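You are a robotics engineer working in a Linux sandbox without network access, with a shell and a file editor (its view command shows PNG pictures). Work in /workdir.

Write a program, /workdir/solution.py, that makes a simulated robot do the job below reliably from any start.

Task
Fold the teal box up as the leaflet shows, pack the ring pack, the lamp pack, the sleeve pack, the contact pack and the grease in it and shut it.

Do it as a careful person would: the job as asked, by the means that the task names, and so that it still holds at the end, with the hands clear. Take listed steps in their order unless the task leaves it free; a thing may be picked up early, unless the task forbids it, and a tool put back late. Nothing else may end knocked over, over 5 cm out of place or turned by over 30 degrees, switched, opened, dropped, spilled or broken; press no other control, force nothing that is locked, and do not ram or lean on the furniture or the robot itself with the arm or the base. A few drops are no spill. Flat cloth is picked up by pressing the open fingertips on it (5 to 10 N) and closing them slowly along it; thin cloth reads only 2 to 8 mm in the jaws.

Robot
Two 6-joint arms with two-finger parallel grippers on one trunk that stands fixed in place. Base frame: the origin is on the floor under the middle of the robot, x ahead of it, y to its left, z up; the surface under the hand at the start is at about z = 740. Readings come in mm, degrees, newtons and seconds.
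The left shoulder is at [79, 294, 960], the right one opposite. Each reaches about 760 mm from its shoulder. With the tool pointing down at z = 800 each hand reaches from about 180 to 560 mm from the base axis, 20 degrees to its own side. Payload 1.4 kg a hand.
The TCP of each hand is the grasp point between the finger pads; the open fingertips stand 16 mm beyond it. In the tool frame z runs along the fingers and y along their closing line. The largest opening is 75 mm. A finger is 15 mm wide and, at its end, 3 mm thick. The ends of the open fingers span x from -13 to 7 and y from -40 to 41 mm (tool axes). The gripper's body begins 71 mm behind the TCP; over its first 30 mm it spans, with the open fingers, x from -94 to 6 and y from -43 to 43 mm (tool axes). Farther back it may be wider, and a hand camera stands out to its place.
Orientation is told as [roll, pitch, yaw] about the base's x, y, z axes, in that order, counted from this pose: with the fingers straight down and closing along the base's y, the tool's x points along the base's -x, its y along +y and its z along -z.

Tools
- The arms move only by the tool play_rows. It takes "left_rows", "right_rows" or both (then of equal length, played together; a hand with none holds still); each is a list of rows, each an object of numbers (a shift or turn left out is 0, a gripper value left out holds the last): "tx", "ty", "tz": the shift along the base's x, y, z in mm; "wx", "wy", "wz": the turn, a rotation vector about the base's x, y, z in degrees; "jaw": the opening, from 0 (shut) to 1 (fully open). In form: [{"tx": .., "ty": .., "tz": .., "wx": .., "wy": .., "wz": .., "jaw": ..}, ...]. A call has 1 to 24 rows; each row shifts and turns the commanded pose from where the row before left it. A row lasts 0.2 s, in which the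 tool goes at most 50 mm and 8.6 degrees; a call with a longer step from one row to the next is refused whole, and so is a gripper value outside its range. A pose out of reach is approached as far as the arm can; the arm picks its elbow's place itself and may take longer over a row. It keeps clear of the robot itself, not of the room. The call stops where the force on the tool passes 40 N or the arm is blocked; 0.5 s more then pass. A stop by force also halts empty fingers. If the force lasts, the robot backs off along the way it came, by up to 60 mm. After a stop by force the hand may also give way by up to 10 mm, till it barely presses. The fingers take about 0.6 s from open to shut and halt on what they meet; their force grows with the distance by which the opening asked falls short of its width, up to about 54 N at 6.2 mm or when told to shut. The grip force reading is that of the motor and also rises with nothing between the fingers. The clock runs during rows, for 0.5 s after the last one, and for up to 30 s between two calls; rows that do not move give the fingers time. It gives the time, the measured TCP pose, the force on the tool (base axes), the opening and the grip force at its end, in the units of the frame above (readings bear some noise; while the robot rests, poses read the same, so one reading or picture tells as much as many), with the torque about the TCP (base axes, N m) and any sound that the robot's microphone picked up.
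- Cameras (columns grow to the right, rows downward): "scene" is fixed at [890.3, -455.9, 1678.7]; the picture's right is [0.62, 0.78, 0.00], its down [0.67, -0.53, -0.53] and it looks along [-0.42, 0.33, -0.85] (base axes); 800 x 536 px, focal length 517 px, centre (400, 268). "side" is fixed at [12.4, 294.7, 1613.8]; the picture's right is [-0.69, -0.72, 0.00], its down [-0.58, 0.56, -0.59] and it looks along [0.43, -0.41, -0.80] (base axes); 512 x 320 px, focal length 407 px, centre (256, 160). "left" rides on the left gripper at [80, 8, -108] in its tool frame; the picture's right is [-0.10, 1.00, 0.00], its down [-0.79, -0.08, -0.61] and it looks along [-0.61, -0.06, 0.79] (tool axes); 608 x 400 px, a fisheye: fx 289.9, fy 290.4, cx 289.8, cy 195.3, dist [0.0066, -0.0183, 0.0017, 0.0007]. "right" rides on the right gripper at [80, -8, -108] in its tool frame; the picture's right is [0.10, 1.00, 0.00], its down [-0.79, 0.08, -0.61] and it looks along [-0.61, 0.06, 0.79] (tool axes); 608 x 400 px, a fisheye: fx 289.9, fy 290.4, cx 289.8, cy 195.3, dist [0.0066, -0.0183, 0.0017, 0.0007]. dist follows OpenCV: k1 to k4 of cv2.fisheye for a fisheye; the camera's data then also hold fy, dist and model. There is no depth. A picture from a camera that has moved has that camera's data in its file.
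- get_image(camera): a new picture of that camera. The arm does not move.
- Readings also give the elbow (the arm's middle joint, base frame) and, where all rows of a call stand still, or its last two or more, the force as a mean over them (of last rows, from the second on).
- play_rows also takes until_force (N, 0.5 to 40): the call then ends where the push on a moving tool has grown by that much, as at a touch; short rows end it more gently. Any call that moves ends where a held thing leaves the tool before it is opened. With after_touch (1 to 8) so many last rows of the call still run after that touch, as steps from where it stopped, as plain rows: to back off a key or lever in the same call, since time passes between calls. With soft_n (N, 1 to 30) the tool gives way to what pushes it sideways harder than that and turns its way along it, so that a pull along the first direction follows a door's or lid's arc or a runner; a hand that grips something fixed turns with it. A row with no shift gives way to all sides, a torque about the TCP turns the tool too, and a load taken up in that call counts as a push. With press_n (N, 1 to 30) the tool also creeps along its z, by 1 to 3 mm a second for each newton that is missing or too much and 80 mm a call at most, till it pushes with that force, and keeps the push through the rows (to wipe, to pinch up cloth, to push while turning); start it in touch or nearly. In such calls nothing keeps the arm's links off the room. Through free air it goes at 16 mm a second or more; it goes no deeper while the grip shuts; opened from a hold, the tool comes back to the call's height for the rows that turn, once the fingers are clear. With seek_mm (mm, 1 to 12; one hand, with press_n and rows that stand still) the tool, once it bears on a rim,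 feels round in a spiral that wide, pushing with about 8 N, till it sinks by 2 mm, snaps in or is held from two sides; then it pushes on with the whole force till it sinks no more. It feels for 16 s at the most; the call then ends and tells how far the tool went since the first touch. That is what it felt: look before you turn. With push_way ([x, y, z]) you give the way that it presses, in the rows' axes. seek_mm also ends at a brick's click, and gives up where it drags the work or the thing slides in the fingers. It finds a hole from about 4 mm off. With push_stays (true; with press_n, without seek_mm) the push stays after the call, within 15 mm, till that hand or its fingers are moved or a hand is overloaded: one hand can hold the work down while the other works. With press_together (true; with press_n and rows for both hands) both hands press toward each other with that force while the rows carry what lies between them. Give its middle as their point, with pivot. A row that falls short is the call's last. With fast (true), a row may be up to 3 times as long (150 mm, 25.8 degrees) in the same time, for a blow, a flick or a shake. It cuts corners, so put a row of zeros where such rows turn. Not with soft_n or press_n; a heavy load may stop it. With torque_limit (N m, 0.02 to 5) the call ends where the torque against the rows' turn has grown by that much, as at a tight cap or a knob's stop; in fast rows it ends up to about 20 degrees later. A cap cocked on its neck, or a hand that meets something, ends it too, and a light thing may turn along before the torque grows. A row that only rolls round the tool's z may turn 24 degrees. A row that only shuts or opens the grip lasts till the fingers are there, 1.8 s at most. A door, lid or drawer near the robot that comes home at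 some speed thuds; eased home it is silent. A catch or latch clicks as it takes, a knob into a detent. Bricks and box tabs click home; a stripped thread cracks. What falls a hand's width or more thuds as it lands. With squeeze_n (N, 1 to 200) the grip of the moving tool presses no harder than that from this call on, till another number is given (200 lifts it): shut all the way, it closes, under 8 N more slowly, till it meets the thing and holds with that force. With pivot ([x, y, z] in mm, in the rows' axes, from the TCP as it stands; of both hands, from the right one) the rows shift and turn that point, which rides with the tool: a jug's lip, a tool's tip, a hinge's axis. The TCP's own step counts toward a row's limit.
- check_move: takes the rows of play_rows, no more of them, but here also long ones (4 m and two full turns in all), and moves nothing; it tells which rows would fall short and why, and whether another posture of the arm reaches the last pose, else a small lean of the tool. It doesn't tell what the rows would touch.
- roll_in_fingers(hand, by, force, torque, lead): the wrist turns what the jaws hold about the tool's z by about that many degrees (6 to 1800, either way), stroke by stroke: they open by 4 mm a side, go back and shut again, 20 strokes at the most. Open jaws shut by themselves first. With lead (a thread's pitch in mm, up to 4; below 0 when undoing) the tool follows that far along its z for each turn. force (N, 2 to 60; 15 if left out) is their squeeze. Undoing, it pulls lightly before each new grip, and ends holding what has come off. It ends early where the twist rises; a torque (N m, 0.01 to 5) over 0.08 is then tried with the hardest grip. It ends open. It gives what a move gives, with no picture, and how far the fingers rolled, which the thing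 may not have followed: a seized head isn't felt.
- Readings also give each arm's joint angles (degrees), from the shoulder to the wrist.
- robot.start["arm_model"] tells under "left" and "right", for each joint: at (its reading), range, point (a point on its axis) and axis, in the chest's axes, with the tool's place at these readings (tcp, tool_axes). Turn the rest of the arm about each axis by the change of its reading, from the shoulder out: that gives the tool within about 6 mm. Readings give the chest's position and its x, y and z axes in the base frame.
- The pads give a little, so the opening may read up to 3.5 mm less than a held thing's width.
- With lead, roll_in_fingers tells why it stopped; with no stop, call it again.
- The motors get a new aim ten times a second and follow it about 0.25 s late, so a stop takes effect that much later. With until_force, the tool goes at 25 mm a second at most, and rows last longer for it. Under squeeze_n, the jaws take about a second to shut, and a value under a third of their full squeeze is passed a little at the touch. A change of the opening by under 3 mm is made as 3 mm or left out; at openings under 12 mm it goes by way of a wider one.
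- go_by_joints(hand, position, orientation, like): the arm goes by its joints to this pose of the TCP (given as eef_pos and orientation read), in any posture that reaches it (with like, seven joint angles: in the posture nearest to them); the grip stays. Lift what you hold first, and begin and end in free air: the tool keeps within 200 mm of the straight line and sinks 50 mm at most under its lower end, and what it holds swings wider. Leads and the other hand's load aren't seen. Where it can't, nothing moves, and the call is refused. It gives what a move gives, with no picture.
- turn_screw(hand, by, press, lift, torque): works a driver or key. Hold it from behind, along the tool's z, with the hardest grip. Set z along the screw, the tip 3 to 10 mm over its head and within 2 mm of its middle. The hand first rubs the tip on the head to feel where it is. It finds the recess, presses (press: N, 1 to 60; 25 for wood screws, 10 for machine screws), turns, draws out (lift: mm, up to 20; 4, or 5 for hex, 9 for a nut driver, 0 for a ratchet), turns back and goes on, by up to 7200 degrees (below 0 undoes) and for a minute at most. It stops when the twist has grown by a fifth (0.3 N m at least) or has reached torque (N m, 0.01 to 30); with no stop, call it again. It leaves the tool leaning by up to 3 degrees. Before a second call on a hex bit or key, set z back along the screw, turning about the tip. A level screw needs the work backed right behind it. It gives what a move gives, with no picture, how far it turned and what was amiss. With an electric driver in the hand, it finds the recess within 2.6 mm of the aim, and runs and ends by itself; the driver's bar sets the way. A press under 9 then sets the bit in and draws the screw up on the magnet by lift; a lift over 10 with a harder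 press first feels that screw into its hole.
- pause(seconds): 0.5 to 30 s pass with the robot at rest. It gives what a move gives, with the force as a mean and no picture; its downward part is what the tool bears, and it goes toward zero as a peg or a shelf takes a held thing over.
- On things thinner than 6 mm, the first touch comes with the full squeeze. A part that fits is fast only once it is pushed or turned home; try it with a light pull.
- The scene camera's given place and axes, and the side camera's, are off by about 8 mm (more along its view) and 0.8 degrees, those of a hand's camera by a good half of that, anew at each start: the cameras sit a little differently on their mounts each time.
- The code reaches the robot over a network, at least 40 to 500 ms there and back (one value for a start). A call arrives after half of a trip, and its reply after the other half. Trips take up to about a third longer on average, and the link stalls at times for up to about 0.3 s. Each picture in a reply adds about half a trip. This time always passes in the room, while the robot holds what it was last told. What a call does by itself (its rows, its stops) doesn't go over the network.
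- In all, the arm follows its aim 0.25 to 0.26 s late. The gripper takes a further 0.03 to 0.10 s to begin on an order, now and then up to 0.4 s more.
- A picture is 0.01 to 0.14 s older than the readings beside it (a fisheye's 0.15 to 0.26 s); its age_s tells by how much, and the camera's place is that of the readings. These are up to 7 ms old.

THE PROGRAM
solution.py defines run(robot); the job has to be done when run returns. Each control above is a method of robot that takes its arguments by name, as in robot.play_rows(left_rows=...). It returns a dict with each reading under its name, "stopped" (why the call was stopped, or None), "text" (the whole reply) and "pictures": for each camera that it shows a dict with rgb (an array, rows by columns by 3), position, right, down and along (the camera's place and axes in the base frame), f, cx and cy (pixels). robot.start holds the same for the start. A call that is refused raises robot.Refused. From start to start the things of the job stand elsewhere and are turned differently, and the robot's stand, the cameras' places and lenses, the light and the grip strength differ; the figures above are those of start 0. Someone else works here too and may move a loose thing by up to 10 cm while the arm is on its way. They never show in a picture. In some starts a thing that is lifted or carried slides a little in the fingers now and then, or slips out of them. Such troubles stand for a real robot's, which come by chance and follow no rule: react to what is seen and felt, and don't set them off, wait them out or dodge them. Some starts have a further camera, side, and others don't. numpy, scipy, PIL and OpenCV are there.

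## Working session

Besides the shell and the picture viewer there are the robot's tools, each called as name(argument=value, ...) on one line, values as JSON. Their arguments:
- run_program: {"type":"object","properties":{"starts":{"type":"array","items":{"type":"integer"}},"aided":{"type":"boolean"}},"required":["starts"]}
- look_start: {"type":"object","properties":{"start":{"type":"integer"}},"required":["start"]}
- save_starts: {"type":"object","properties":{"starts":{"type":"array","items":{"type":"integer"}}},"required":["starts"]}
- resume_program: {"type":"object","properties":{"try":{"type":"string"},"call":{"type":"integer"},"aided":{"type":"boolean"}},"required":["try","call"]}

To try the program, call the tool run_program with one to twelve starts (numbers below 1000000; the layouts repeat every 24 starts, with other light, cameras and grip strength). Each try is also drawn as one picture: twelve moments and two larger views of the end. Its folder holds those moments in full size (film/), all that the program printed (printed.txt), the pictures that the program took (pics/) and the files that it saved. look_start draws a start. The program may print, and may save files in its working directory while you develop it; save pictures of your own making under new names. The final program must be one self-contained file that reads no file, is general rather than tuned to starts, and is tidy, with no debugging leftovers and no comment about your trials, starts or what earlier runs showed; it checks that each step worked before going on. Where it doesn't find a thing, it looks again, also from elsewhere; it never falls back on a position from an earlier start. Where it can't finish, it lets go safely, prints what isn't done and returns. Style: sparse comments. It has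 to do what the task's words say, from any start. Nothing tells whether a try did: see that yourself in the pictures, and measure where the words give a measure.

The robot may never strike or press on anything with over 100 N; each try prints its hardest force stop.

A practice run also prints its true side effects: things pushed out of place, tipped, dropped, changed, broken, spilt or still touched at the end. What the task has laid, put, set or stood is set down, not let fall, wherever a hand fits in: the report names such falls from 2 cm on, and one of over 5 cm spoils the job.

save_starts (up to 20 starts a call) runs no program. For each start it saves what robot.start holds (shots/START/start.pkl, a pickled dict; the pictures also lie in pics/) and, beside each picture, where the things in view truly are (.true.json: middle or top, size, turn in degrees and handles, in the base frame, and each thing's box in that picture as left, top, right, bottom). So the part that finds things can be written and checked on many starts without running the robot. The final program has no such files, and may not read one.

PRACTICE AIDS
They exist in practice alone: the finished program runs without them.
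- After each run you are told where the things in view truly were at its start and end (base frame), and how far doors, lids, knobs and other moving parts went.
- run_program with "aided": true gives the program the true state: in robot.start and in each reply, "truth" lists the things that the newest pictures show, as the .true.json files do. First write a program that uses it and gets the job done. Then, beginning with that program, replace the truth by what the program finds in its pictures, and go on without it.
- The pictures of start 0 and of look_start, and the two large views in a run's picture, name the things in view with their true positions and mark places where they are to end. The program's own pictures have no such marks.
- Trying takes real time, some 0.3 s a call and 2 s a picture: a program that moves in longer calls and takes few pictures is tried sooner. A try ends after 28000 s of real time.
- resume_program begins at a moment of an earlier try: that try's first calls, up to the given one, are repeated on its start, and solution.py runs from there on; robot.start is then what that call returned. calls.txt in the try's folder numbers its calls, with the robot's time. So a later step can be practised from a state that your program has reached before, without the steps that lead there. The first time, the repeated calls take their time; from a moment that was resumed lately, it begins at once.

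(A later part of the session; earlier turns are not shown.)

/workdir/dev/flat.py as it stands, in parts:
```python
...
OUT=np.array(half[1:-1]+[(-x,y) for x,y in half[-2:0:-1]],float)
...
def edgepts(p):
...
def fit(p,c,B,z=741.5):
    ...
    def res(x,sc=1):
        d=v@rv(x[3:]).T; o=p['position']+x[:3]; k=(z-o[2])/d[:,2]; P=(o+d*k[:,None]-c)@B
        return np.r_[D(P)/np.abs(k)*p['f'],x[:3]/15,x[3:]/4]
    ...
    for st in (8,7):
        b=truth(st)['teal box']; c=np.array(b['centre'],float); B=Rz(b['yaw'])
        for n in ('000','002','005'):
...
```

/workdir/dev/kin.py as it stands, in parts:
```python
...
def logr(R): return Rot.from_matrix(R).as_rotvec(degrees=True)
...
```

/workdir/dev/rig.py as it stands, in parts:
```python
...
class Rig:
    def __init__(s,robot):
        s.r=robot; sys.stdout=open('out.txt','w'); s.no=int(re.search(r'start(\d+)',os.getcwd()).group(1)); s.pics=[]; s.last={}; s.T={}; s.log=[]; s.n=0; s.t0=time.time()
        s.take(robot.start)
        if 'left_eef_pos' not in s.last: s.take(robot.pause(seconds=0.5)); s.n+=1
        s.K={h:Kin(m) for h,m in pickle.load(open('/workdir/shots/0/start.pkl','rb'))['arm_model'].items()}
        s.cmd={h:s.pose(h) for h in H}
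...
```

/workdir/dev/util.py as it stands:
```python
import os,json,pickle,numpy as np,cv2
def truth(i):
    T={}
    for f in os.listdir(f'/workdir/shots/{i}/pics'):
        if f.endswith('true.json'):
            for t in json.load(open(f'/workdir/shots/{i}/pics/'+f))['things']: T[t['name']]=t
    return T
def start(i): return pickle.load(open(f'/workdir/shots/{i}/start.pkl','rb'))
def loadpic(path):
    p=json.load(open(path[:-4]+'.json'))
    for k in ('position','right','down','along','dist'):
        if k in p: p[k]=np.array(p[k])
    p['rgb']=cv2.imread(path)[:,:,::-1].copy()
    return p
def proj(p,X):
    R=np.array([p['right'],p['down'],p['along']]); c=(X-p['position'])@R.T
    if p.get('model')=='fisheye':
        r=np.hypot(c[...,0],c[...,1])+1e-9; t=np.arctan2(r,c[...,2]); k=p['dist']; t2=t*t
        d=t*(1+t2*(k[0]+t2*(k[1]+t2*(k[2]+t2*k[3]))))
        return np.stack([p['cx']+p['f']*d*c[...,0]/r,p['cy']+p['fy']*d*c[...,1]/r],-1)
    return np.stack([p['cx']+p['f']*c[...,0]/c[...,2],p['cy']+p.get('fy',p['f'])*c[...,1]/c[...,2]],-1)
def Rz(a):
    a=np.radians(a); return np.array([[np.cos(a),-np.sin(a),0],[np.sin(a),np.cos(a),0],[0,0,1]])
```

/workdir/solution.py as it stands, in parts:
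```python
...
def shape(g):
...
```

View /workdir/view/a.png

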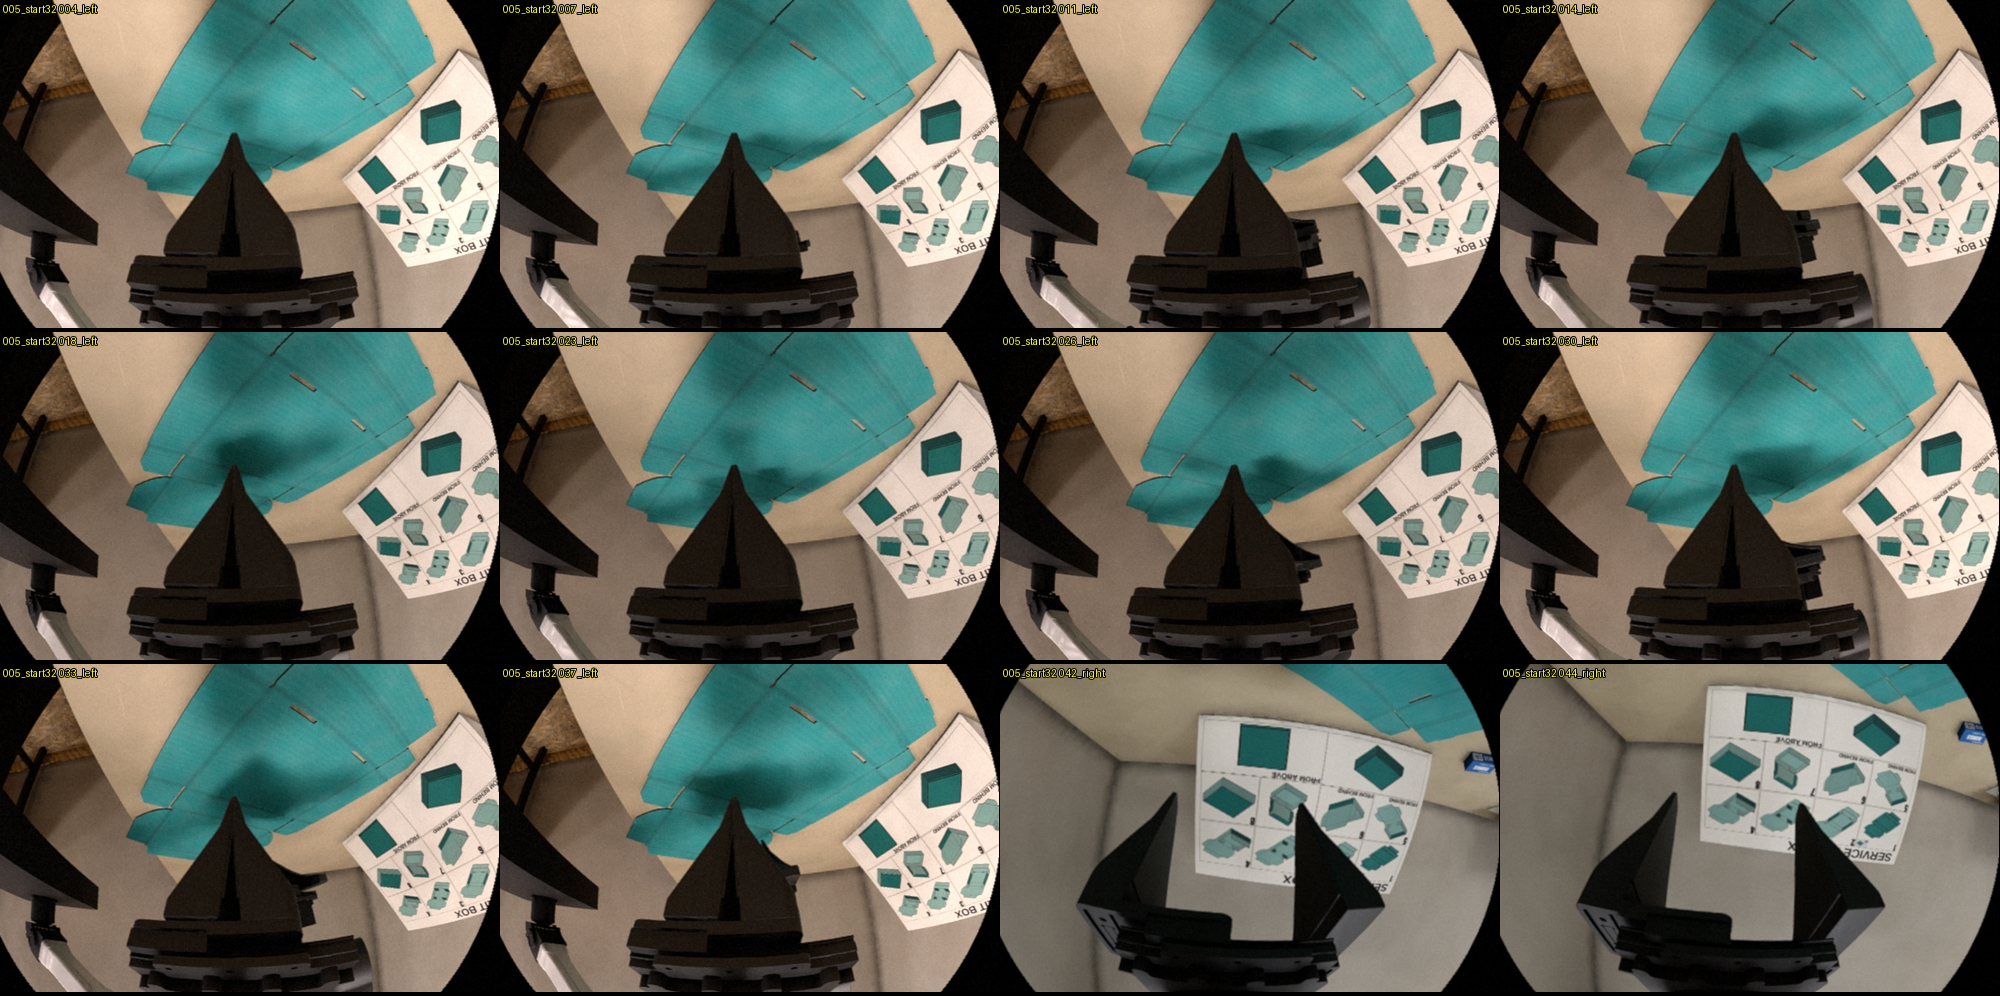

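```bash
cd /workdir/dev; cat > cal.py <<'E'
from flat import *; from rig import H
np.set_printoptions(precision=1,suppress=True,linewidth=200)
K={h:Kin(m) for h,m in start(0)['arm_model'].items()}
import os
if not os.path.exists('cal.pkl'):
  data={}
  for st in (8,5,13,7):
    log,pics=pickle.load(open(f'/workdir/runs/005_start{st}/log.pkl','rb'))
    b=truth(st)['teal box']; c=np.array(b['centre'],float); B=Rz(b['yaw'])
    for p in pics:
        q,x,e,N=fit(p,c,B); uv=edgepts(p)
        data.setdefault((st,p['cam']),[]).append(dict(q=p['q'][p['cam']],pose=p['pose'][p['cam']],cam={k:v for k,v in p.items() if k in('position','right','down','along','f','fy','cx','cy','dist','model')},true={k:q[k] for k in('position','right','down','along')},x=x,e=e,uv=uv,c=c,B=B))
  pickle.dump(data,open('cal.pkl','wb'))
data=pickle.load(open('cal.pkl','rb'))
CR=lambda p: np.array([p['right'],p['down'],p['along']]).T
for (st,h),Ds in data.items():
    k=K[h]
    d0=Ds[0]; pm=d0['pose'][1].T@(d0['cam']['position']-d0['pose'][0]); Rm=d0['pose'][1].T@CR(d0['cam'])
    print(st,h,'fk-vs-read',np.max([np.abs(k.fk(d['q'])[0]-d['pose'][0]).max() for d in Ds]).round(1),'mount',pm,'e',np.array([d['e'] for d in Ds]).round(1))
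    def grav(q):
        p,R,P,A=k.fk(q,True); com=[(P[1]+P[2])/2,(P[2]+P[3])/2,P[4],p+R@[-44,0,-110]]; m=[1.2,1.0,.5,1.0]; first=[1,2,3,5]
        return np.array([sum(A[j]@np.cross(cm-P[j],[0,0,-9.81e-3*mm]) for cm,mm,f in zip(com,m,first) if f>=j) for j in range(6)])
    G=np.array([grav(d['q']) for d in Ds])
    def res(x,mode):
        out=[]
        for d,g in zip(Ds,G):
            dq=x[:6]+(x[12:18]*g if mode>0 else 0)+(x[18:24]*np.tanh(g/0.05) if mode>1 else 0)
            p0,R0_=k.fk(d['q']); p,R=k.fk(d['q']+dq)
            dR=R@R0_.T; pt=d['pose'][0]+p-p0; Rt=dR@d['pose'][1]
            cp=pt+Rt@(pm+x[6:9]); cR=Rt@rv(x[9:12])@Rm
            tR=CR(d['true']); lever=cR@[0,0,180]
            out.append(np.r_[(cp+lever)-(d['true']['position']+tR@[0,0,180]),logr(cR@tR.T)*3]*(1 if d['e']<0.8 else 0))
        return np.r_[np.concatenate(out),x[:6]/3,x[6:9]/3,x[9:12]/0.4,x[12:18]/1,x[18:24]/1]
    for mode in (0,1,2):
        x=least_squares(res,np.zeros(24),args=(mode,),loss='soft_l1',f_scale=2).x; r=res(x,mode)[:-24].reshape(-1,6)
        print('  ',mode,'off',x[:6],'mnt',x[6:12],'k',x[12:18].round(2) if mode else '','bl',x[18:] if mode>1 else '','rms',np.sqrt((r**2).mean(0))/[1,1,1,3,3,3])
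E
python3 cal.py
```

```text
8 right fk-vs-read 0.6 mount [  79.7   -8.3 -107.7] e [0.4 0.4 0.4 0.3 0.5 0.3 0.7 0.4 0.4 0.7 0.4 0.3 0.7 0.4]
   0 off [-1.3  1.5 -1.3  3.1 -0.8 -5.7] mnt [-8.8  7.4  3.   0.3  0.8 -0.3] k  bl  rms [3.5 2.9 3.  0.4 0.8 0.3]
   1 off [-1.3  3.8 -6.8  3.1 -1.  -5.7] mnt [-8.   6.7  2.4  0.6  0.9 -0.2] k [-0.  -0.2  1.   0.2 -0.8  0. ] bl  rms [3.1 2.9 2.  0.5 0.8 0.3]
   2 off [-1.3  3.5 -6.4  3.  -1.  -5.7] mnt [-8.1  6.8  2.5  0.6  0.8 -0.2] k [-0.  -0.2  1.   0.  -0.8  0. ] bl [ 0.   0.3 -0.5  0.2  0.   0. ] rms [3.1 2.9 2.  0.5 0.8 0.3]
8 left fk-vs-read 0.7 mount [  78.4    8.5 -107.9] e [0.4 0.7 0.4 0.4 0.7 0.3 0.4 0.6 0.6 0.5 0.5 0.4 0.5 0.4]
   0 off [ 0.4 -1.1  1.5 -3.2  0.9  0.4] mnt [ 1.2 -4.3 -3.8 -0.1 -0.1  0.1] k  bl  rms [2.4 2.7 2.2 0.5 0.9 0.4]
   1 off [ 0.6 -3.   2.6 -2.9  0.9  0.5] mnt [ 1.3 -3.  -1.5 -0.1  0.   0.1] k [-0.   0.1 -0.2 -0.2  1.7 -0. ] bl  rms [1.9 3.  2.  0.4 0.7 0.5]
   2 off [ 0.6 -2.8  2.3 -2.7  0.8  0.5] mnt [ 1.4 -3.  -1.1 -0.1 -0.   0.1] k [-0.   0.1 -0.1 -0.   0.7 -0. ] bl [ 0.  -0.3  0.2 -0.2  0.2 -0. ] rms [1.9 3.  2.  0.4 0.7 0.5]
5 right fk-vs-read 0.6 mount [  80.2   -8.2 -106.9] e [0.4 0.5 0.8 0.9 0.3 0.4 0.5 0.4 0.4 0.4 1.4 0.7 0.4 0.4]
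   0 off [ 0.   3.5 -5.3  7.7  1.4 -2.7] mnt [-6.6  3.   3.3  1.  -0.  -0.1] k  bl  rms [4.4 4.4 4.2 0.5 0.6 0.3]
   1 off [ 0.1  5.8 -7.   6.7  1.6 -2.7] mnt [-6.1  2.   1.2  1.  -0.2 -0.1] k [-0.  -0.2  0.2  1.5 -2.9  0. ] bl  rms [3.  4.6 4.1 0.5 0.5 0.3]
   2 off [ 0.1  5.4 -6.5  6.2  1.6 -2.7] mnt [-5.9  2.   1.2  1.  -0.2 -0.1] k [ 0.  -0.2  0.2  1.5 -1.3  0. ] bl [-0.   0.5 -0.5  0.5 -0.3  0. ] rms [3.  4.5 4.1 0.6 0.5 0.4]
5 left fk-vs-read 0.7 mount [  80.4    9.8 -109.1] e [1.  0.5 0.3 0.3 0.4 0.4 0.5 0.5 0.4 0.6 0.3 0.4 0.4 0.7]
   0 off [-0.9  1.6 -2.   2.5 -1.  -2.5] mnt [-3.4 -5.1  5.9  0.   0.3  0.2] k  bl  rms [1.  2.5 2.7 0.2 0.3 0.2]
   1 off [-0.9  0.5 -0.5  2.5 -1.  -2.5] mnt [-3.3 -5.3  5.3  0.1  0.3  0.2] k [-0.   0.1 -0.3 -0.  -0.2  0. ] bl  rms [1.1 2.3 2.7 0.3 0.4 0.2]
   2 off [-0.9  0.5 -0.4  2.3 -1.  -2.5] mnt [-3.3 -5.3  5.4  0.1  0.3  0.2] k [ 0.   0.1 -0.3 -0.  -0.3  0. ] bl [-0.   0.1 -0.   0.2  0.   0. ] rms [1.1 2.3 2.7 0.3 0.4 0.2]
13 right fk-vs-read 0.6 mount [  78.6   -7.7 -106.8] e [0.3 0.6 0.3 0.4 1.  0.4 0.2 0.3 0.9 0.5 0.8 0.3 0.3 0.6]
   0 off [ 1.2 -1.8  2.4 -3.5  0.5  1.2] mnt [  8.7  -7.1 -13.9   0.5  -0.2   0.2] k  bl  rms [4.7 2.8 1.5 0.4 0.8 0.3]
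   1 off [ 1.1 -3.6  5.1 -3.   0.4  1.1] mnt [  8.   -6.3 -11.5   0.5  -0.2   0.2] k [ 0.   0.2 -0.6 -0.1  1.9 -0. ] bl  rms [3.8 2.6 1.6 0.5 0.9 0.3]
   2 off [ 1.1 -3.7  5.  -2.9  0.5  1.1] mnt [  8.   -6.1 -10.3   0.5  -0.2   0.2] k [-0.   0.2 -0.7 -0.2  0.6 -0. ] bl [ 0.  -0.4  0.4  0.3  0.3 -0. ] rms [3.7 2.7 1.6 0.5 0.8 0.4]
13 left fk-vs-read 0.6 mount [  80.8    6.7 -108.5] e [0.4 6.7 0.4 0.3 0.4 0.4 0.4 0.3 0.3 0.3 0.4 0.4 0.3 0.4]
   0 off [ 1.1 -0.5  1.1 -2.7  1.4 -0.9] mnt [ 1.2 -2.6 -2.4 -0.9  0.1  0.1] k  bl  rms [1.8 1.6 1.9 0.4 0.4 0.2]
   1 off [ 1.  -0.5 -3.7 -2.6  1.5 -1. ] mnt [ 0.4 -3.4 -1.7 -0.7  0.1  0.1] k [-0.  -0.   1.  -0.4  0.3  0. ] bl  rms [1.5 1.3 1.8 0.3 0.3 0.2]
   2 off [ 1.  -0.5 -3.4 -2.4  1.5 -1. ] mnt [ 0.4 -3.3 -1.4 -0.7  0.1  0.1] k [-0.  -0.   1.  -0.4 -0.2  0. ] bl [-0.  -0.1 -0.3 -0.3  0.1  0. ] rms [1.5 1.3 1.8 0.3 0.3 0.2]
7 right fk-vs-read 0.6 mount [  79.9   -7.9 -108.1] e [0.3 0.3 0.4 0.3 0.3 0.4 0.3 0.4 0.3 0.4 0.4 0.3 0.4 0.3]
   0 off [ 0.2 -0.3  0.8 -1.4 -0.   0.1] mnt [ 4.  -0.2 -2.7  0.1 -0.2  0. ] k  bl  rms [0.8 1.2 1.  0.1 0.4 0.2]
   1 off [ 0.2 -1.1  1.1 -1.3 -0.   0.1] mnt [ 3.9 -0.2 -1.9  0.1 -0.2  0. ] k [ 0.   0.1 -0.   0.   0.8 -0. ] bl  rms [0.7 1.1 0.9 0.2 0.3 0.2]
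   2 off [ 0.2 -1.   1.1 -1.3 -0.   0.1] mnt [ 3.9 -0.2 -1.7  0.1 -0.2  0. ] k [-0.   0.1 -0.1  0.   0.2 -0. ] bl [ 0.  -0.1  0.1  0.1  0.1 -0. ] rms [0.7 1.1 0.9 0.2 0.3 0.2]
7 left fk-vs-read 0.6 mount [  79.1    6.4 -108. ] e [0.4 0.3 0.5 0.4 0.6 0.4 0.3 0.3 0.4 0.3 0.3 0.3 0.4 0.3]
   0 off [-1.3  1.2 -1.9  3.5 -0.5  0.3] mnt [ 8.8 -1.9 -1.1 -0.1 -0.5  0.1] k  bl  rms [2.  2.2 1.8 0.3 0.4 0.3]
   1 off [-1.4  1.3 -2.6  3.2 -0.5  0.2] mnt [ 8.6 -1.9  0.9 -0.2 -0.5  0.1] k [-0.  -0.   0.1  1.2  0.  -0. ] bl  rms [1.4 2.3 1.7 0.4 0.3 0.3]
   2 off [-1.4  1.2 -2.4  2.9 -0.5  0.2] mnt [ 8.5 -1.9  1.1 -0.2 -0.5  0.1] k [ 0.  -0.   0.1  1.2 -0.4 -0. ] bl [ 0.   0.1 -0.2  0.3  0.1 -0. ] rms [1.4 2.3 1.7 0.4 0.3 0.3]
```

```bash
cd /workdir/dev; cat > cal2.py <<'E'
from flat import *; from rig import H
np.set_printoptions(precision=1,suppress=True,linewidth=200)
K={h:Kin(m) for h,m in start(0)['arm_model'].items()}
data=pickle.load(open('cal.pkl','rb'))
CR=lambda p: np.array([p['right'],p['down'],p['along']]).T
import itertools
rows=[]
for (st,h),Ds in data.items():
    k=K[h]; Ds=[d for d in Ds if d['e']<0.8]
    d0=Ds[0]; pm=d0['pose'][1].T@(d0['cam']['position']-d0['pose'][0]); Rm=d0['pose'][1].T@CR(d0['cam'])
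    blocks={}; y=[]
    for d in Ds:
        p,R,P,A=k.fk(d['q'],True); cR=CR(d['cam']); tR=CR(d['true']); lv=np.array([0,0,200.])
        pt=d['cam']['position']+cR@lv
        y.append(np.r_[d['true']['position']+tR@lv-pt,logr(tR@cR.T)*3])
        def rot(a,o): return np.r_[np.cross(a,pt-o)*np.pi/180,a*3]
        com=[(P[1]+P[2])/2,(P[2]+P[3])/2,P[4],p+R@[-44,0,-110]]; m=[1.2,1.0,.5,1.0]; first=[1,2,3,5]
        g=np.array([sum(A[j]@np.cross(cm-P[j],[0,0,-9.81e-3*mm]) for cm,mm,f in zip(com,m,first) if f>=j) for j in range(6)])
        J=np.array([rot(A[j],P[j]) for j in range(6)]).T; q=np.radians(d['q'])
        tr=lambda M: np.r_[M,np.zeros((3,3))]
        b=dict(off=J*3,mnt=np.c_[tr(R)*3,np.array([rot(R[:,i],d['cam']['position']) for i in range(3)]).T*.4],
          toolrot=np.array([rot(R[:,i],p) for i in range(3)]).T*3,worldrot=np.array([rot(np.eye(3)[i],p) for i in range(3)]).T*3,
          jrot=np.array([rot(A[j],p) for j in range(6)]).T*3,
          base=np.c_[tr(np.eye(3))*4,np.array([rot(np.eye(3)[i],P[0]) for i in range(3)]).T*.7],
          grav=J*g*.5,bl=J*np.tanh(g/.05)*.5,gain=J*(q-np.radians([0,50,80,50,90,0]))*1.5,sin=np.c_[J*np.sin(q),J*np.cos(q)]*1.5,sin2=np.c_[J*np.sin(2*q),J*np.cos(2*q)]*.7,
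          len=np.array([np.r_[(P[j+1]-P[j])/np.linalg.norm(P[j+1]-P[j]),0,0,0] for j in range(1,5)]).T*3)
        for n in b: blocks.setdefault(n,[]).append(b[n])
    rows.append((st,h,{n:np.array(v) for n,v in blocks.items()},np.array(y)))
def loo(names):
    E=[]
    for st,h,B,y in rows:
        X=np.concatenate([B[n] for n in names],2); e=[]
        for i in range(len(y)):
            Xi=np.delete(X,i,0).reshape(-1,X.shape[2]); yi=np.delete(y,i,0).ravel()
            w=np.linalg.solve(Xi.T@Xi+np.eye(X.shape[2]),Xi.T@yi); e.append(y[i]-X[i]@w)
        E.append(np.sqrt(np.mean(np.square(e),0)))
    return np.array(E)
if __name__=='__main__':
  cur=['mnt']
  for it in range(5):
    sc={n:loo(cur+[n]).mean() for n in rows[0][2] if n not in cur}
    print(cur,{n:round(float(v),2) for n,v in sc.items()}); cur.append(min(sc,key=sc.get))
  print(loo(cur))
  for st,h,B,y in rows:
    X=np.concatenate([B[n] for n in cur],2).reshape(len(y)*6,-1); w=np.linalg.solve(X.T@X+np.eye(X.shape[1]),X.T@y.ravel()); i=0; o=[]
    for n in cur: m=B[n].shape[2]; o.append(f'{n}{w[i:i+m]}'); i+=m
    print(st,h,*o)
E
python3 cal2.py
```

```text
['mnt'] {'off': 2.2, 'toolrot': 4.46, 'worldrot': 3.21, 'jrot': 2.91, 'base': 2.64, 'grav': 3.17, 'bl': 3.07, 'gain': 3.42, 'sin': 2.2, 'sin2': 2.56, 'len': 3.85}
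['mnt', 'sin'] {'off': 2.13, 'toolrot': 2.15, 'worldrot': 2.17, 'jrot': 2.09, 'base': 1.98, 'grav': 2.23, 'bl': 2.22, 'gain': 2.2, 'sin2': 2.22, 'len': 2.17}
['mnt', 'sin', 'base'] {'off': 1.88, 'toolrot': 1.92, 'worldrot': 2.0, 'jrot': 1.94, 'grav': 2.0, 'bl': 1.98, 'gain': 1.98, 'sin2': 1.94, 'len': 2.0}
['mnt', 'sin', 'base', 'off'] {'toolrot': 1.89, 'worldrot': 1.91, 'jrot': 1.93, 'grav': 1.9, 'bl': 1.9, 'gain': 1.88, 'sin2': 1.92, 'len': 1.89}
['mnt', 'sin', 'base', 'off', 'gain'] {'toolrot': 1.89, 'worldrot': 1.92, 'jrot': 1.93, 'grav': 1.9, 'bl': 1.9, 'sin2': 1.93, 'len': 1.89}
[[4.  3.  3.  1.5 3.  1. ]
 [2.1 2.9 2.8 1.7 2.3 2.1]
 [3.8 2.9 5.  1.3 1.8 1.8]
 [1.4 2.5 3.1 0.8 1.4 0.9]
 [5.4 2.  2.6 1.2 2.  1.3]
 [2.  1.8 1.6 0.7 1.  0.6]
 [1.  1.1 0.9 0.6 0.9 0.3]
 [1.3 1.9 1.9 0.8 1.  0.7]]
8 right mnt[-2.6  2.1 -2.1  1.   1.5 -0.8] sin[-1.1  0.6 -0.5  0.5  0.4 -0.1 -0.5 -0.  -0.4  0.1  0.1  0. ] base[ 1.7  0.3 -3.7 -0.7  0.2  0.1] off[ 0.3  0.2 -1.   1.6 -0.7 -1.8] gain[-0.5  0.3  0.8  0.2 -0.   0. ] len[-1.3  0.2 -1.   1.1]
8 left mnt[-0.1 -0.9 -0.8  0.3 -0.4  0.3] sin[-0.1  0.1  0.3 -0.7  0.6 -0.4  0.3 -0.1 -0.5 -0.7  0.5 -0.4] base[-1.1 -2.   0.1 -1.   0.1  0.1] off[-0.3 -0.6  0.8 -0.4  0.1 -0.1] gain[-0.2  0.7 -0.6  0.2 -0.5  0.4] len[-0.3  0.7  0.7 -0.1]
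5 right mnt[-1.4  0.6  0.5  2.  -0.7 -0.3] sin[-0.6  0.  -0.5  0.4 -1.3  0.6 -0.1  2.4  0.3  1.1  0.1  0.2] base[ 2.   0.5  1.7 -0.2 -2.9  0. ] off[ 0.1  0.7 -0.5  1.   0.9 -1.1] gain[-0.6 -0.9 -0.4 -0.3 -0.1 -0.4] len[ 0.   0.2 -0.5 -1.2]
5 left mnt[-0.7 -0.9  0.5  0.4  0.2  0.3] sin[ 0.1  0.8  0.2 -0.7 -0.3  0.4  0.2  1.1  0.2 -0.9 -0.  -0.2] base[ 1.8  0.8  2.1  0.6 -0.8  0. ] off[-0.1  0.2 -0.4  0.8 -0.3 -0.4] gain[-0.1 -0.3  0.1  0.3 -0.  -0.2] len[ 1.7 -1.  -0.2  1.7]
13 right mnt[ 2.6 -1.4 -1.8  0.7 -1.   0.3] sin[ 0.4  0.4 -1.1  1.1 -0.6  0.4  1.  -0.2  0.1  1.   0.6  0.1] base[-3.2  1.5  2.1  0.6 -0.7 -0.1] off[-0.6  0.1  0.3 -1.4  0.5 -0.1] gain[ 0.   0.4  0.4 -0.5 -0.6 -0.2] len[-0.3 -0.1  1.   0.6]
13 left mnt[ 0.6 -1.1 -0.1 -2.   0.6  0.4] sin[-0.1 -0.1  0.9  0.2  0.3  0.1 -0.1 -0.9  0.9  0.3  0.1  0. ] base[-1.2 -0.9 -0.3  0.3 -0.5 -0. ] off[ 0.2  0.1 -0.3 -0.8  0.2 -0.5] gain[ 0.   0.4  0.8 -0.3 -0.1  0. ] len[-1.1  1.4 -0.9 -0. ]
7 right mnt[ 1.3 -0.2 -0.6  0.2 -0.6 -0. ] sin[-0.1  0.2  0.1  0.5  0.2 -0.1  0.1 -0.1 -0.2  0.7  0.2  0.1] base[-1.3  0.5 -0.5 -0.1 -0.2 -0. ] off[-0.1  0.1 -0.2 -0.6 -0.2 -0.2] gain[-0.   0.2 -0.  -0.1 -0.1  0.1] len[-0.4  0.3 -0.4 -0.1]
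7 left mnt[ 2.5 -0.8 -0.6 -0.3 -1.4  0.2] sin[-0.  -0.   0.1 -0.2 -0.1  0.2  0.4  0.4  0.4  0.4  0.2 -0.2] base[ 1.8  1.4 -1.  -0.1  0.1  0. ] off[-0.1 -0.3 -0.1  1.  -0.1  0.5] gain[-0.2 -0.2 -0.4 -0.4 -0.1 -0.2] len[-0.3  0.5  0.4 -0.8]
```

```bash
cd /workdir/dev; python3 - <<'E'
s=open('cal2.py').read()
s=s.replace("k=K[h]; Ds=[d for d in Ds if d['e']<0.8]","""k=K[h]
    for i,d in enumerate(Ds):
        p0,Ra=Ds[i-1]['pose'] if i else (d['pose'][0]+[0,0,100],R0); p1,Rb=d['pose']
        qq,_=k.ik(p1+(p0-p1)*.1,rv(.1*logr(Ra@Rb.T))@Rb,d['q']); q1,_=k.ik(p1,Rb,d['q']); d['dir']=np.tanh((q1-qq)/.5)
    Ds=[d for d in Ds if d['e']<0.8]""").replace("grav=J*g*.5,","grav=J*g*.5,dirn=J*d['dir']*.5,wtr=tr(np.eye(3))*5,")
s=s[:s.index("if __name__")]
s+='''
if __name__=='__main__':
  N=[n for n in rows[0][2] if n!='mnt']
  for r in (2,3):
    sc=sorted((round(float(loo(['mnt',*c]).mean()),2),c) for c in itertools.combinations(N,r)); print(sc[:8])
  for i in (0,2):
    st,h,B,y=rows[i]
    for d,yy in zip([d for d in data[st,h] if d['e']<.8],y):
        p=d['pose'][0]; cR=CR(d['cam']); tR=CR(d['true']); dR=tR@cR.T
        print(d['q'],p,'tcp err',d['true']['position']+dR@(p-d['cam']['position'])-p,'rot',logr(dR),'rot tool',d['pose'][1].T@logr(dR))
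    print()
'''
open('cal2.py','w').write(s)
E
python3 cal2.py
```

```text
[(1.82, ('off', 'base')), (1.84, ('off', 'wtr')), (1.98, ('base', 'sin')), (2.0, ('wtr', 'sin')), (2.04, ('off', 'gain')), (2.09, ('jrot', 'sin')), (2.1, ('base', 'grav')), (2.11, ('off', 'jrot'))]
[(1.82, ('off', 'base', 'bl')), (1.82, ('off', 'base', 'grav')), (1.83, ('off', 'base', 'wtr')), (1.83, ('off', 'toolrot', 'base')), (1.84, ('off', 'base', 'gain')), (1.84, ('off', 'grav', 'wtr')), (1.85, ('jrot', 'wtr', 'len')), (1.85, ('off', 'base', 'dirn'))]
[ 39.9  43.9  79.2  47.7 101.9  42.7] [407.  -16.7 821.8] tcp err [  5.5 -10.   -9. ] rot [-3.1  4.5  4.7] rot tool [ 2.   4.  -5.6]
[32.1 26.3 92.9 55.3 85.  35.5] [349.9 -71.4 889.6] tcp err [ 3.6 -5.5 -6.1] rot [-1.6  3.5  4.7] rot tool [ 1.7  4.  -4.3]
[ 45.5  25.2 104.4  46.3  92.5 -16.6] [308.6 -75.4 846.8] tcp err [ 5.1 -8.  -6.4] rot [-2.4  3.8  4.5] rot tool [-2.4  3.7 -4.6]
[29.5 48.9 69.8 59.1 96.4 65.9] [445.  -57.9 824.4] tcp err [ 2.6 -7.8 -7.5] rot [-1.4  4.4  4.8] rot tool [ 3.2  2.7 -5.2]
[ 30.1  64.6  38.1  68.9 100.7 -37.1] [530.  -93.2 843. ] tcp err [-9.4 -3.8 -6.5] rot [-3.3  1.8  4.9] rot tool [-0.3  2.5 -5.7]
[ 33.4  40.   78.2  50.8  79.6 -11.9] [413.9 -41.8 856.3] tcp err [ 7.7 -1.9 -4.7] rot [-1.3  1.8  4.6] rot tool [-1.4  2.8 -4.1]
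[ 56.6  47.   76.3  42.5 109.1   8. ] [356.8  62.6 819.4] tcp err [ 12.2  -3.  -11.9] rot [-5.5  3.8  3.6] rot tool [-0.3  5.2 -5.5]
[ 32.   36.7  92.   21.8  83.1 -14.2] [468.7 -34.2 834.7] tcp err [  4.8  -4.9 -13.8] rot [-3.2  2.1  4.5] rot tool [-1.8  3.7 -4.3]
[ 35.9  60.4  50.   76.4 105.9  32. ] [425.7 -63.6 827. ] tcp err [ 5.8 -9.2 -5.6] rot [-1.6  5.3  4. ] rot tool [ 1.   4.  -5.5]
[ 30.5  44.   74.2  45.2  85.1 -71.2] [507.3 -67.8 849.9] tcp err [-8.5 -5.1 -9.3] rot [-3.   0.8  4.5] rot tool [-2.2  1.6 -4.7]
[ 21.5  61.9  48.9  58.9  65.4 -37.1] [518.9 -70.5 814.4] tcp err [ 0.6 -0.7 -7.7] rot [-0.5  1.8  4.4] rot tool [-2.9  2.2 -3.1]
[17.2 46.6 69.4 62.7 73.4 44.1] [450.1 -99.1 862.5] tcp err [ 3.5 -2.  -4.8] rot [0.  2.7 4.6] rot tool [ 1.9  3.4 -3.6]
[ 28.3  14.2 114.4  29.9  79.2 -68.1] [ 406.  -124.2  875.6] tcp err [ -7.   -2.3 -14.7] rot [-2.4  0.6  4.2] rot tool [-2.2  1.1 -4.2]
[ 45.   42.1  70.8  41.5 100.9 -77.5] [491.5  27.1 904.7] tcp err [ -6.3 -10.2 -20. ] rot [-3.8  0.5  3.9] rot tool [-2.   0.9 -5. ]

[  2.6  19.3 130.3  -4.2 106.4 -25.4] [ 442.3 -348.2  817.7] tcp err [ 4.1  2.4 -7. ] rot [-2.8  7.   1.9] rot tool [-1.7  5.8 -4.9]
[29.1 25.1 93.5 33.7 90.1 16.7] [447.2 -70.2 901.6] tcp err [  7.8  -7.6 -14.7] rot [-6.7  3.6  1.2] rot tool [ 4.8  5.2 -3. ]
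[-2.3 42.9 82.7 34.8 74.   7.7] [ 532.5 -267.6  826.2] tcp err [-5.4  1.6 -7.5] rot [-2.5  4.2  2.4] rot tool [ 2.3  4.5 -1.9]
[ 1.  36.2 93.8 34.  78.8 60.6] [ 503.9 -222.5  835.4] tcp err [-2.1 -2.8 -8. ] rot [-2.6  6.   2.7] rot tool [ 6.5  1.8 -2. ]
[25.7 41.5 78.9 53.6 93.4 80.3] [454.8 -73.4 843.4] tcp err [  1.  -15.4  -2.8] rot [-4.7  5.4  3.1] rot tool [ 6.9 -0.4 -3.7]
[ 27.2  24.9 110.8  38.4 110.8  -1.4] [ 376.3 -205.   833.7] tcp err [ 10.7 -11.9  -7.5] rot [-5.7  4.4  2.7] rot tool [ 2.7  5.1 -5.1]
[26.7 36.3 74.6 59.2 81.5  4.9] [426.3 -84.  899.4] tcp err [  6.4  -6.  -10.2] rot [-5.6  3.   2.2] rot tool [ 3.6  5.3 -2. ]
[  2.   17.8 115.3  28.8  67.6 -46.2] [ 424.9 -253.3  850.4] tcp err [ 0.4  1.9 -8.6] rot [-2.4  4.3  2.5] rot tool [-2.8  4.6 -1.2]
[  9.   24.  114.8  17.8  67.8  41.9] [ 431.3 -150.1  844.2] tcp err [  4.4  -9.8 -10.3] rot [-3.5  5.2  2.1] rot tool [ 5.4  3.7 -0.7]
[  6.4  -1.5 141.9  14.4  82.6  71.9] [ 353.1 -204.   856. ] tcp err [-2.1 -4.8 -6.2] rot [-4.   6.9  1.8] rot tool [ 7.9  0.3 -2. ]
[17.6 32.4 84.3 51.4 90.3 -9. ] [ 457.6 -182.2  882.5] tcp err [ 4.2 -3.7 -1.1] rot [-4.3  5.4  2.4] rot tool [ 0.9  6.6 -2.9]
[-12.4  33.6  96.   36.8  63.   45.7] [ 484.7 -287.2  860.9] tcp err [ 0.8  2.2 -7.8] rot [-0.8  5.6  2.5] rot tool [ 5.3  3.2 -0.2]
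```

```bash
cd /workdir/dev; python3 - <<'E'
s=open('cal2.py').read()
s=s.replace("dirn=J*d['dir']*.5,","""dirn=J*d['dir']*.5,poe=np.concatenate([np.c_[np.array([rot(F[:,i],P[j]) for i in range(3)]).T*.7,tr(F)*1.5] for j,F in enumerate(frames(k,d['q']))],1),
          **{f'f{m}':np.c_[J*np.sin(m*q),J*np.cos(m*q)]*.4 for m in (3,4,6,9)},**{f'r{m}':np.c_[Jr*np.sin(m*q),Jr*np.cos(m*q)]*.5 for m in (1,2,4)},
          **{f'x{m}':tr(np.eye(3))@np.kron(np.eye(3),np.r_[np.sin(p/m),np.cos(p/m)][None])*2 for m in (50,100,200)},**{f'q{m}':tr(np.eye(3))@np.kron(np.eye(3),np.r_[np.sin(q*m),np.cos(q*m)][None])*2 for m in (1,2,4)},""")
s=s.replace("        tr=lambda","        Jr=np.array([rot(A[j],p) for j in range(6)]).T\n        tr=lambda")
s=s.replace("import itertools","""import itertools
def frames(k,q):
    R=np.eye(3); o=[]
    for i in range(6): R=R@rod(k.ax[i],np.radians(q[i]-k.q0[i])); o.append(R)
    return o""")
s=s[:s.index("if __name__")]
s+='''
if __name__=='__main__':
  cur=['mnt','off','wtr']
  for it in range(3):
    sc={n:loo(cur+[n]).mean() for n in rows[0][2] if n not in cur}
    print(cur,{n:round(float(v),2) for n,v in sorted(sc.items(),key=lambda t:t[1])[:9]}); cur.append(min(sc,key=sc.get))
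  cur=['mnt','off','wtr']
  for st,h,B,y in rows[:3:2]:
    X=np.concatenate([B[n] for n in cur],2).reshape(len(y)*6,-1); w=np.linalg.solve(X.T@X+np.eye(X.shape[1]),X.T@y.ravel())
    for d,r in zip([d for d in data[st,h] if d['e']<.8],(y.ravel()-X@w).reshape(-1,6)): print(d['q'],r,round(d['e'],2),len(d['uv']))
    print(w)
'''
open('cal3.py','w').write(s)
E
python3 cal3.py; cat > t.py <<'E'
from flat import *
log,pics=pickle.load(open('/workdir/runs/005_start8/log.pkl','rb')); data=pickle.load(open('cal.pkl','rb'))[8,'right']
ims=[]
for p,d in list(zip(pics,data))[3:12]:
    q=dict(p,**d['true']); im=p['rgb'].copy()
    P=np.concatenate([np.linspace(a,b,int(np.linalg.norm(a-b)/3)+2) for a,b in zip(OUT,np.roll(OUT,1,0))])
    for u in proj(q,np.c_[P,np.zeros(len(P))]@d['B'].T+[*d['c'][:2],741.5]): cv2.circle(im,tuple(np.round(u).astype(int)),0,(255,0,0),-1)
    ims.append(im)
cv2.imwrite('/workdir/view/a.png',np.vstack([np.hstack(ims[i:i+3]) for i in (0,3,6)])[:,:,::-1])
E
python3 t.py
```

```text
['mnt', 'off', 'wtr'] {'x200': 1.81, 'base': 1.83, 'r1': 1.84, 'grav': 1.84, 'r2': 1.84, 'toolrot': 1.85, 'bl': 1.85, 'gain': 1.86, 'len': 1.86}
['mnt', 'off', 'wtr', 'x200'] {'base': 1.79, 'grav': 1.81, 'r2': 1.81, 'toolrot': 1.82, 'r1': 1.82, 'bl': 1.82, 'gain': 1.84, 'worldrot': 1.84, 'len': 1.85}
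['mnt', 'off', 'wtr', 'x200', 'base'] {'grav': 1.79, 'toolrot': 1.8, 'r1': 1.8, 'bl': 1.8, 'r2': 1.8, 'gain': 1.82, 'dirn': 1.83, 'len': 1.83, 'r4': 1.84}
[ 39.9  43.9  79.2  47.7 101.9  42.7] [-1.4 -1.7 -1.3  0.4  0.6  0.9] 0.35 823
[32.1 26.3 92.9 55.3 85.  35.5] [-0.6  0.   1.4 -0.2  0.3 -0. ] 0.35 968
[ 45.5  25.2 104.4  46.3  92.5 -16.6] [ 3.4 -4.4  2.6  1.2  2.6 -0.4] 0.42 590
[29.5 48.9 69.8 59.1 96.4 65.9] [-1.9  2.1 -0.4 -0.4 -1.   0.7] 0.34 779
[ 30.1  64.6  38.1  68.9 100.7 -37.1] [-5.8  0.3  3.2 -2.  -6.   1.4] 0.54 679
[ 33.4  40.   78.2  50.8  79.6 -11.9] [ 6.9  2.   3.   2.2 -1.   0. ] 0.34 633
[ 56.6  47.   76.3  42.5 109.1   8. ] [ 4.3  2.6 -3.1 -0.8  3.  -1.4] 0.74 560
[ 32.   36.7  92.   21.8  83.1 -14.2] [ 1.9 -1.3 -2.6  1.3  1.8  1.2] 0.41 671
[ 35.9  60.4  50.   76.4 105.9  32. ] [ 1.1 -1.9 -0.6  1.2 -0.8 -0.2] 0.38 927
[ 30.5  44.   74.2  45.2  85.1 -71.2] [-3.  -0.8  2.2 -1.8 -2.6  0.2] 0.7 615
[ 21.5  61.9  48.9  58.9  65.4 -37.1] [ 1.6  1.6 -3.   1.3  2.7  0.7] 0.37 617
[17.2 46.6 69.4 62.7 73.4 44.1] [-0.8  3.2  1.  -0.6 -0.1 -0.2] 0.27 827
[ 28.3  14.2 114.4  29.9  79.2 -68.1] [-1.3 -0.4 -0.4  0.1 -1.6 -0.2] 0.71 542
[ 45.   42.1  70.8  41.5 100.9 -77.5] [-4.  -1.3 -2.8  1.7 -3.  -0.9] 0.44 569
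[-2.2  2.4 -0.   1.2  1.4 -0.8 -0.3 -0.3 -0.3  1.7 -0.4 -1.8  1.8  0.5 -3.5]
[  2.6  19.3 130.3  -4.2 106.4 -25.4] [2.7 1.9 0.6 2.1 2.2 0.9] 0.39 679
[29.1 25.1 93.5 33.7 90.1 16.7] [ 0.9  1.4 -4.3 -2.4 -0.8 -1.8] 0.47 509
[-2.3 42.9 82.7 34.8 74.   7.7] [-6.   1.7  2.6  0.6 -3.4  1. ] 0.79 573
[ 1.  36.2 93.8 34.  78.8 60.6] [-0.9  0.8  2.9  0.6 -0.6  0.4] 0.34 806
[25.7 41.5 78.9 53.6 93.4 80.3] [-0.3 -1.3  4.7  0.5 -0.7  0.7] 0.37 803
[ 27.2  24.9 110.8  38.4 110.8  -1.4] [ 6.4 -3.5 -8.2 -1.3 -2.3 -0.5] 0.49 703
[26.7 36.3 74.6 59.2 81.5  4.9] [ 0.5  1.5 -5.2 -2.4 -2.3 -1.2] 0.37 440
[  2.   17.8 115.3  28.8  67.6 -46.2] [-0.4 -0.2 -2.6 -0.1  0.2  1.6] 0.39 527
[  9.   24.  114.8  17.8  67.8  41.9] [ 1.2 -4.3  0.3  1.1  0.9  0.5] 0.4 842
[  6.4  -1.5 141.9  14.4  82.6  71.9] [-2.5  0.7  5.  -1.2  2.1 -1.1] 0.7 549
[17.6 32.4 84.3 51.4 90.3 -9. ] [-0.1  1.1  2.8 -0.4  1.9 -0.8] 0.37 568
[-12.4  33.6  96.   36.8  63.   45.7] [-0.6  0.4  1.6  1.8 -0.2  0.2] 0.4 736
[-1.3  0.8  0.1  2.2 -0.8 -0.3  0.   0.4  0.3  1.4  0.4 -1.   4.3  0.7  1.3]
```

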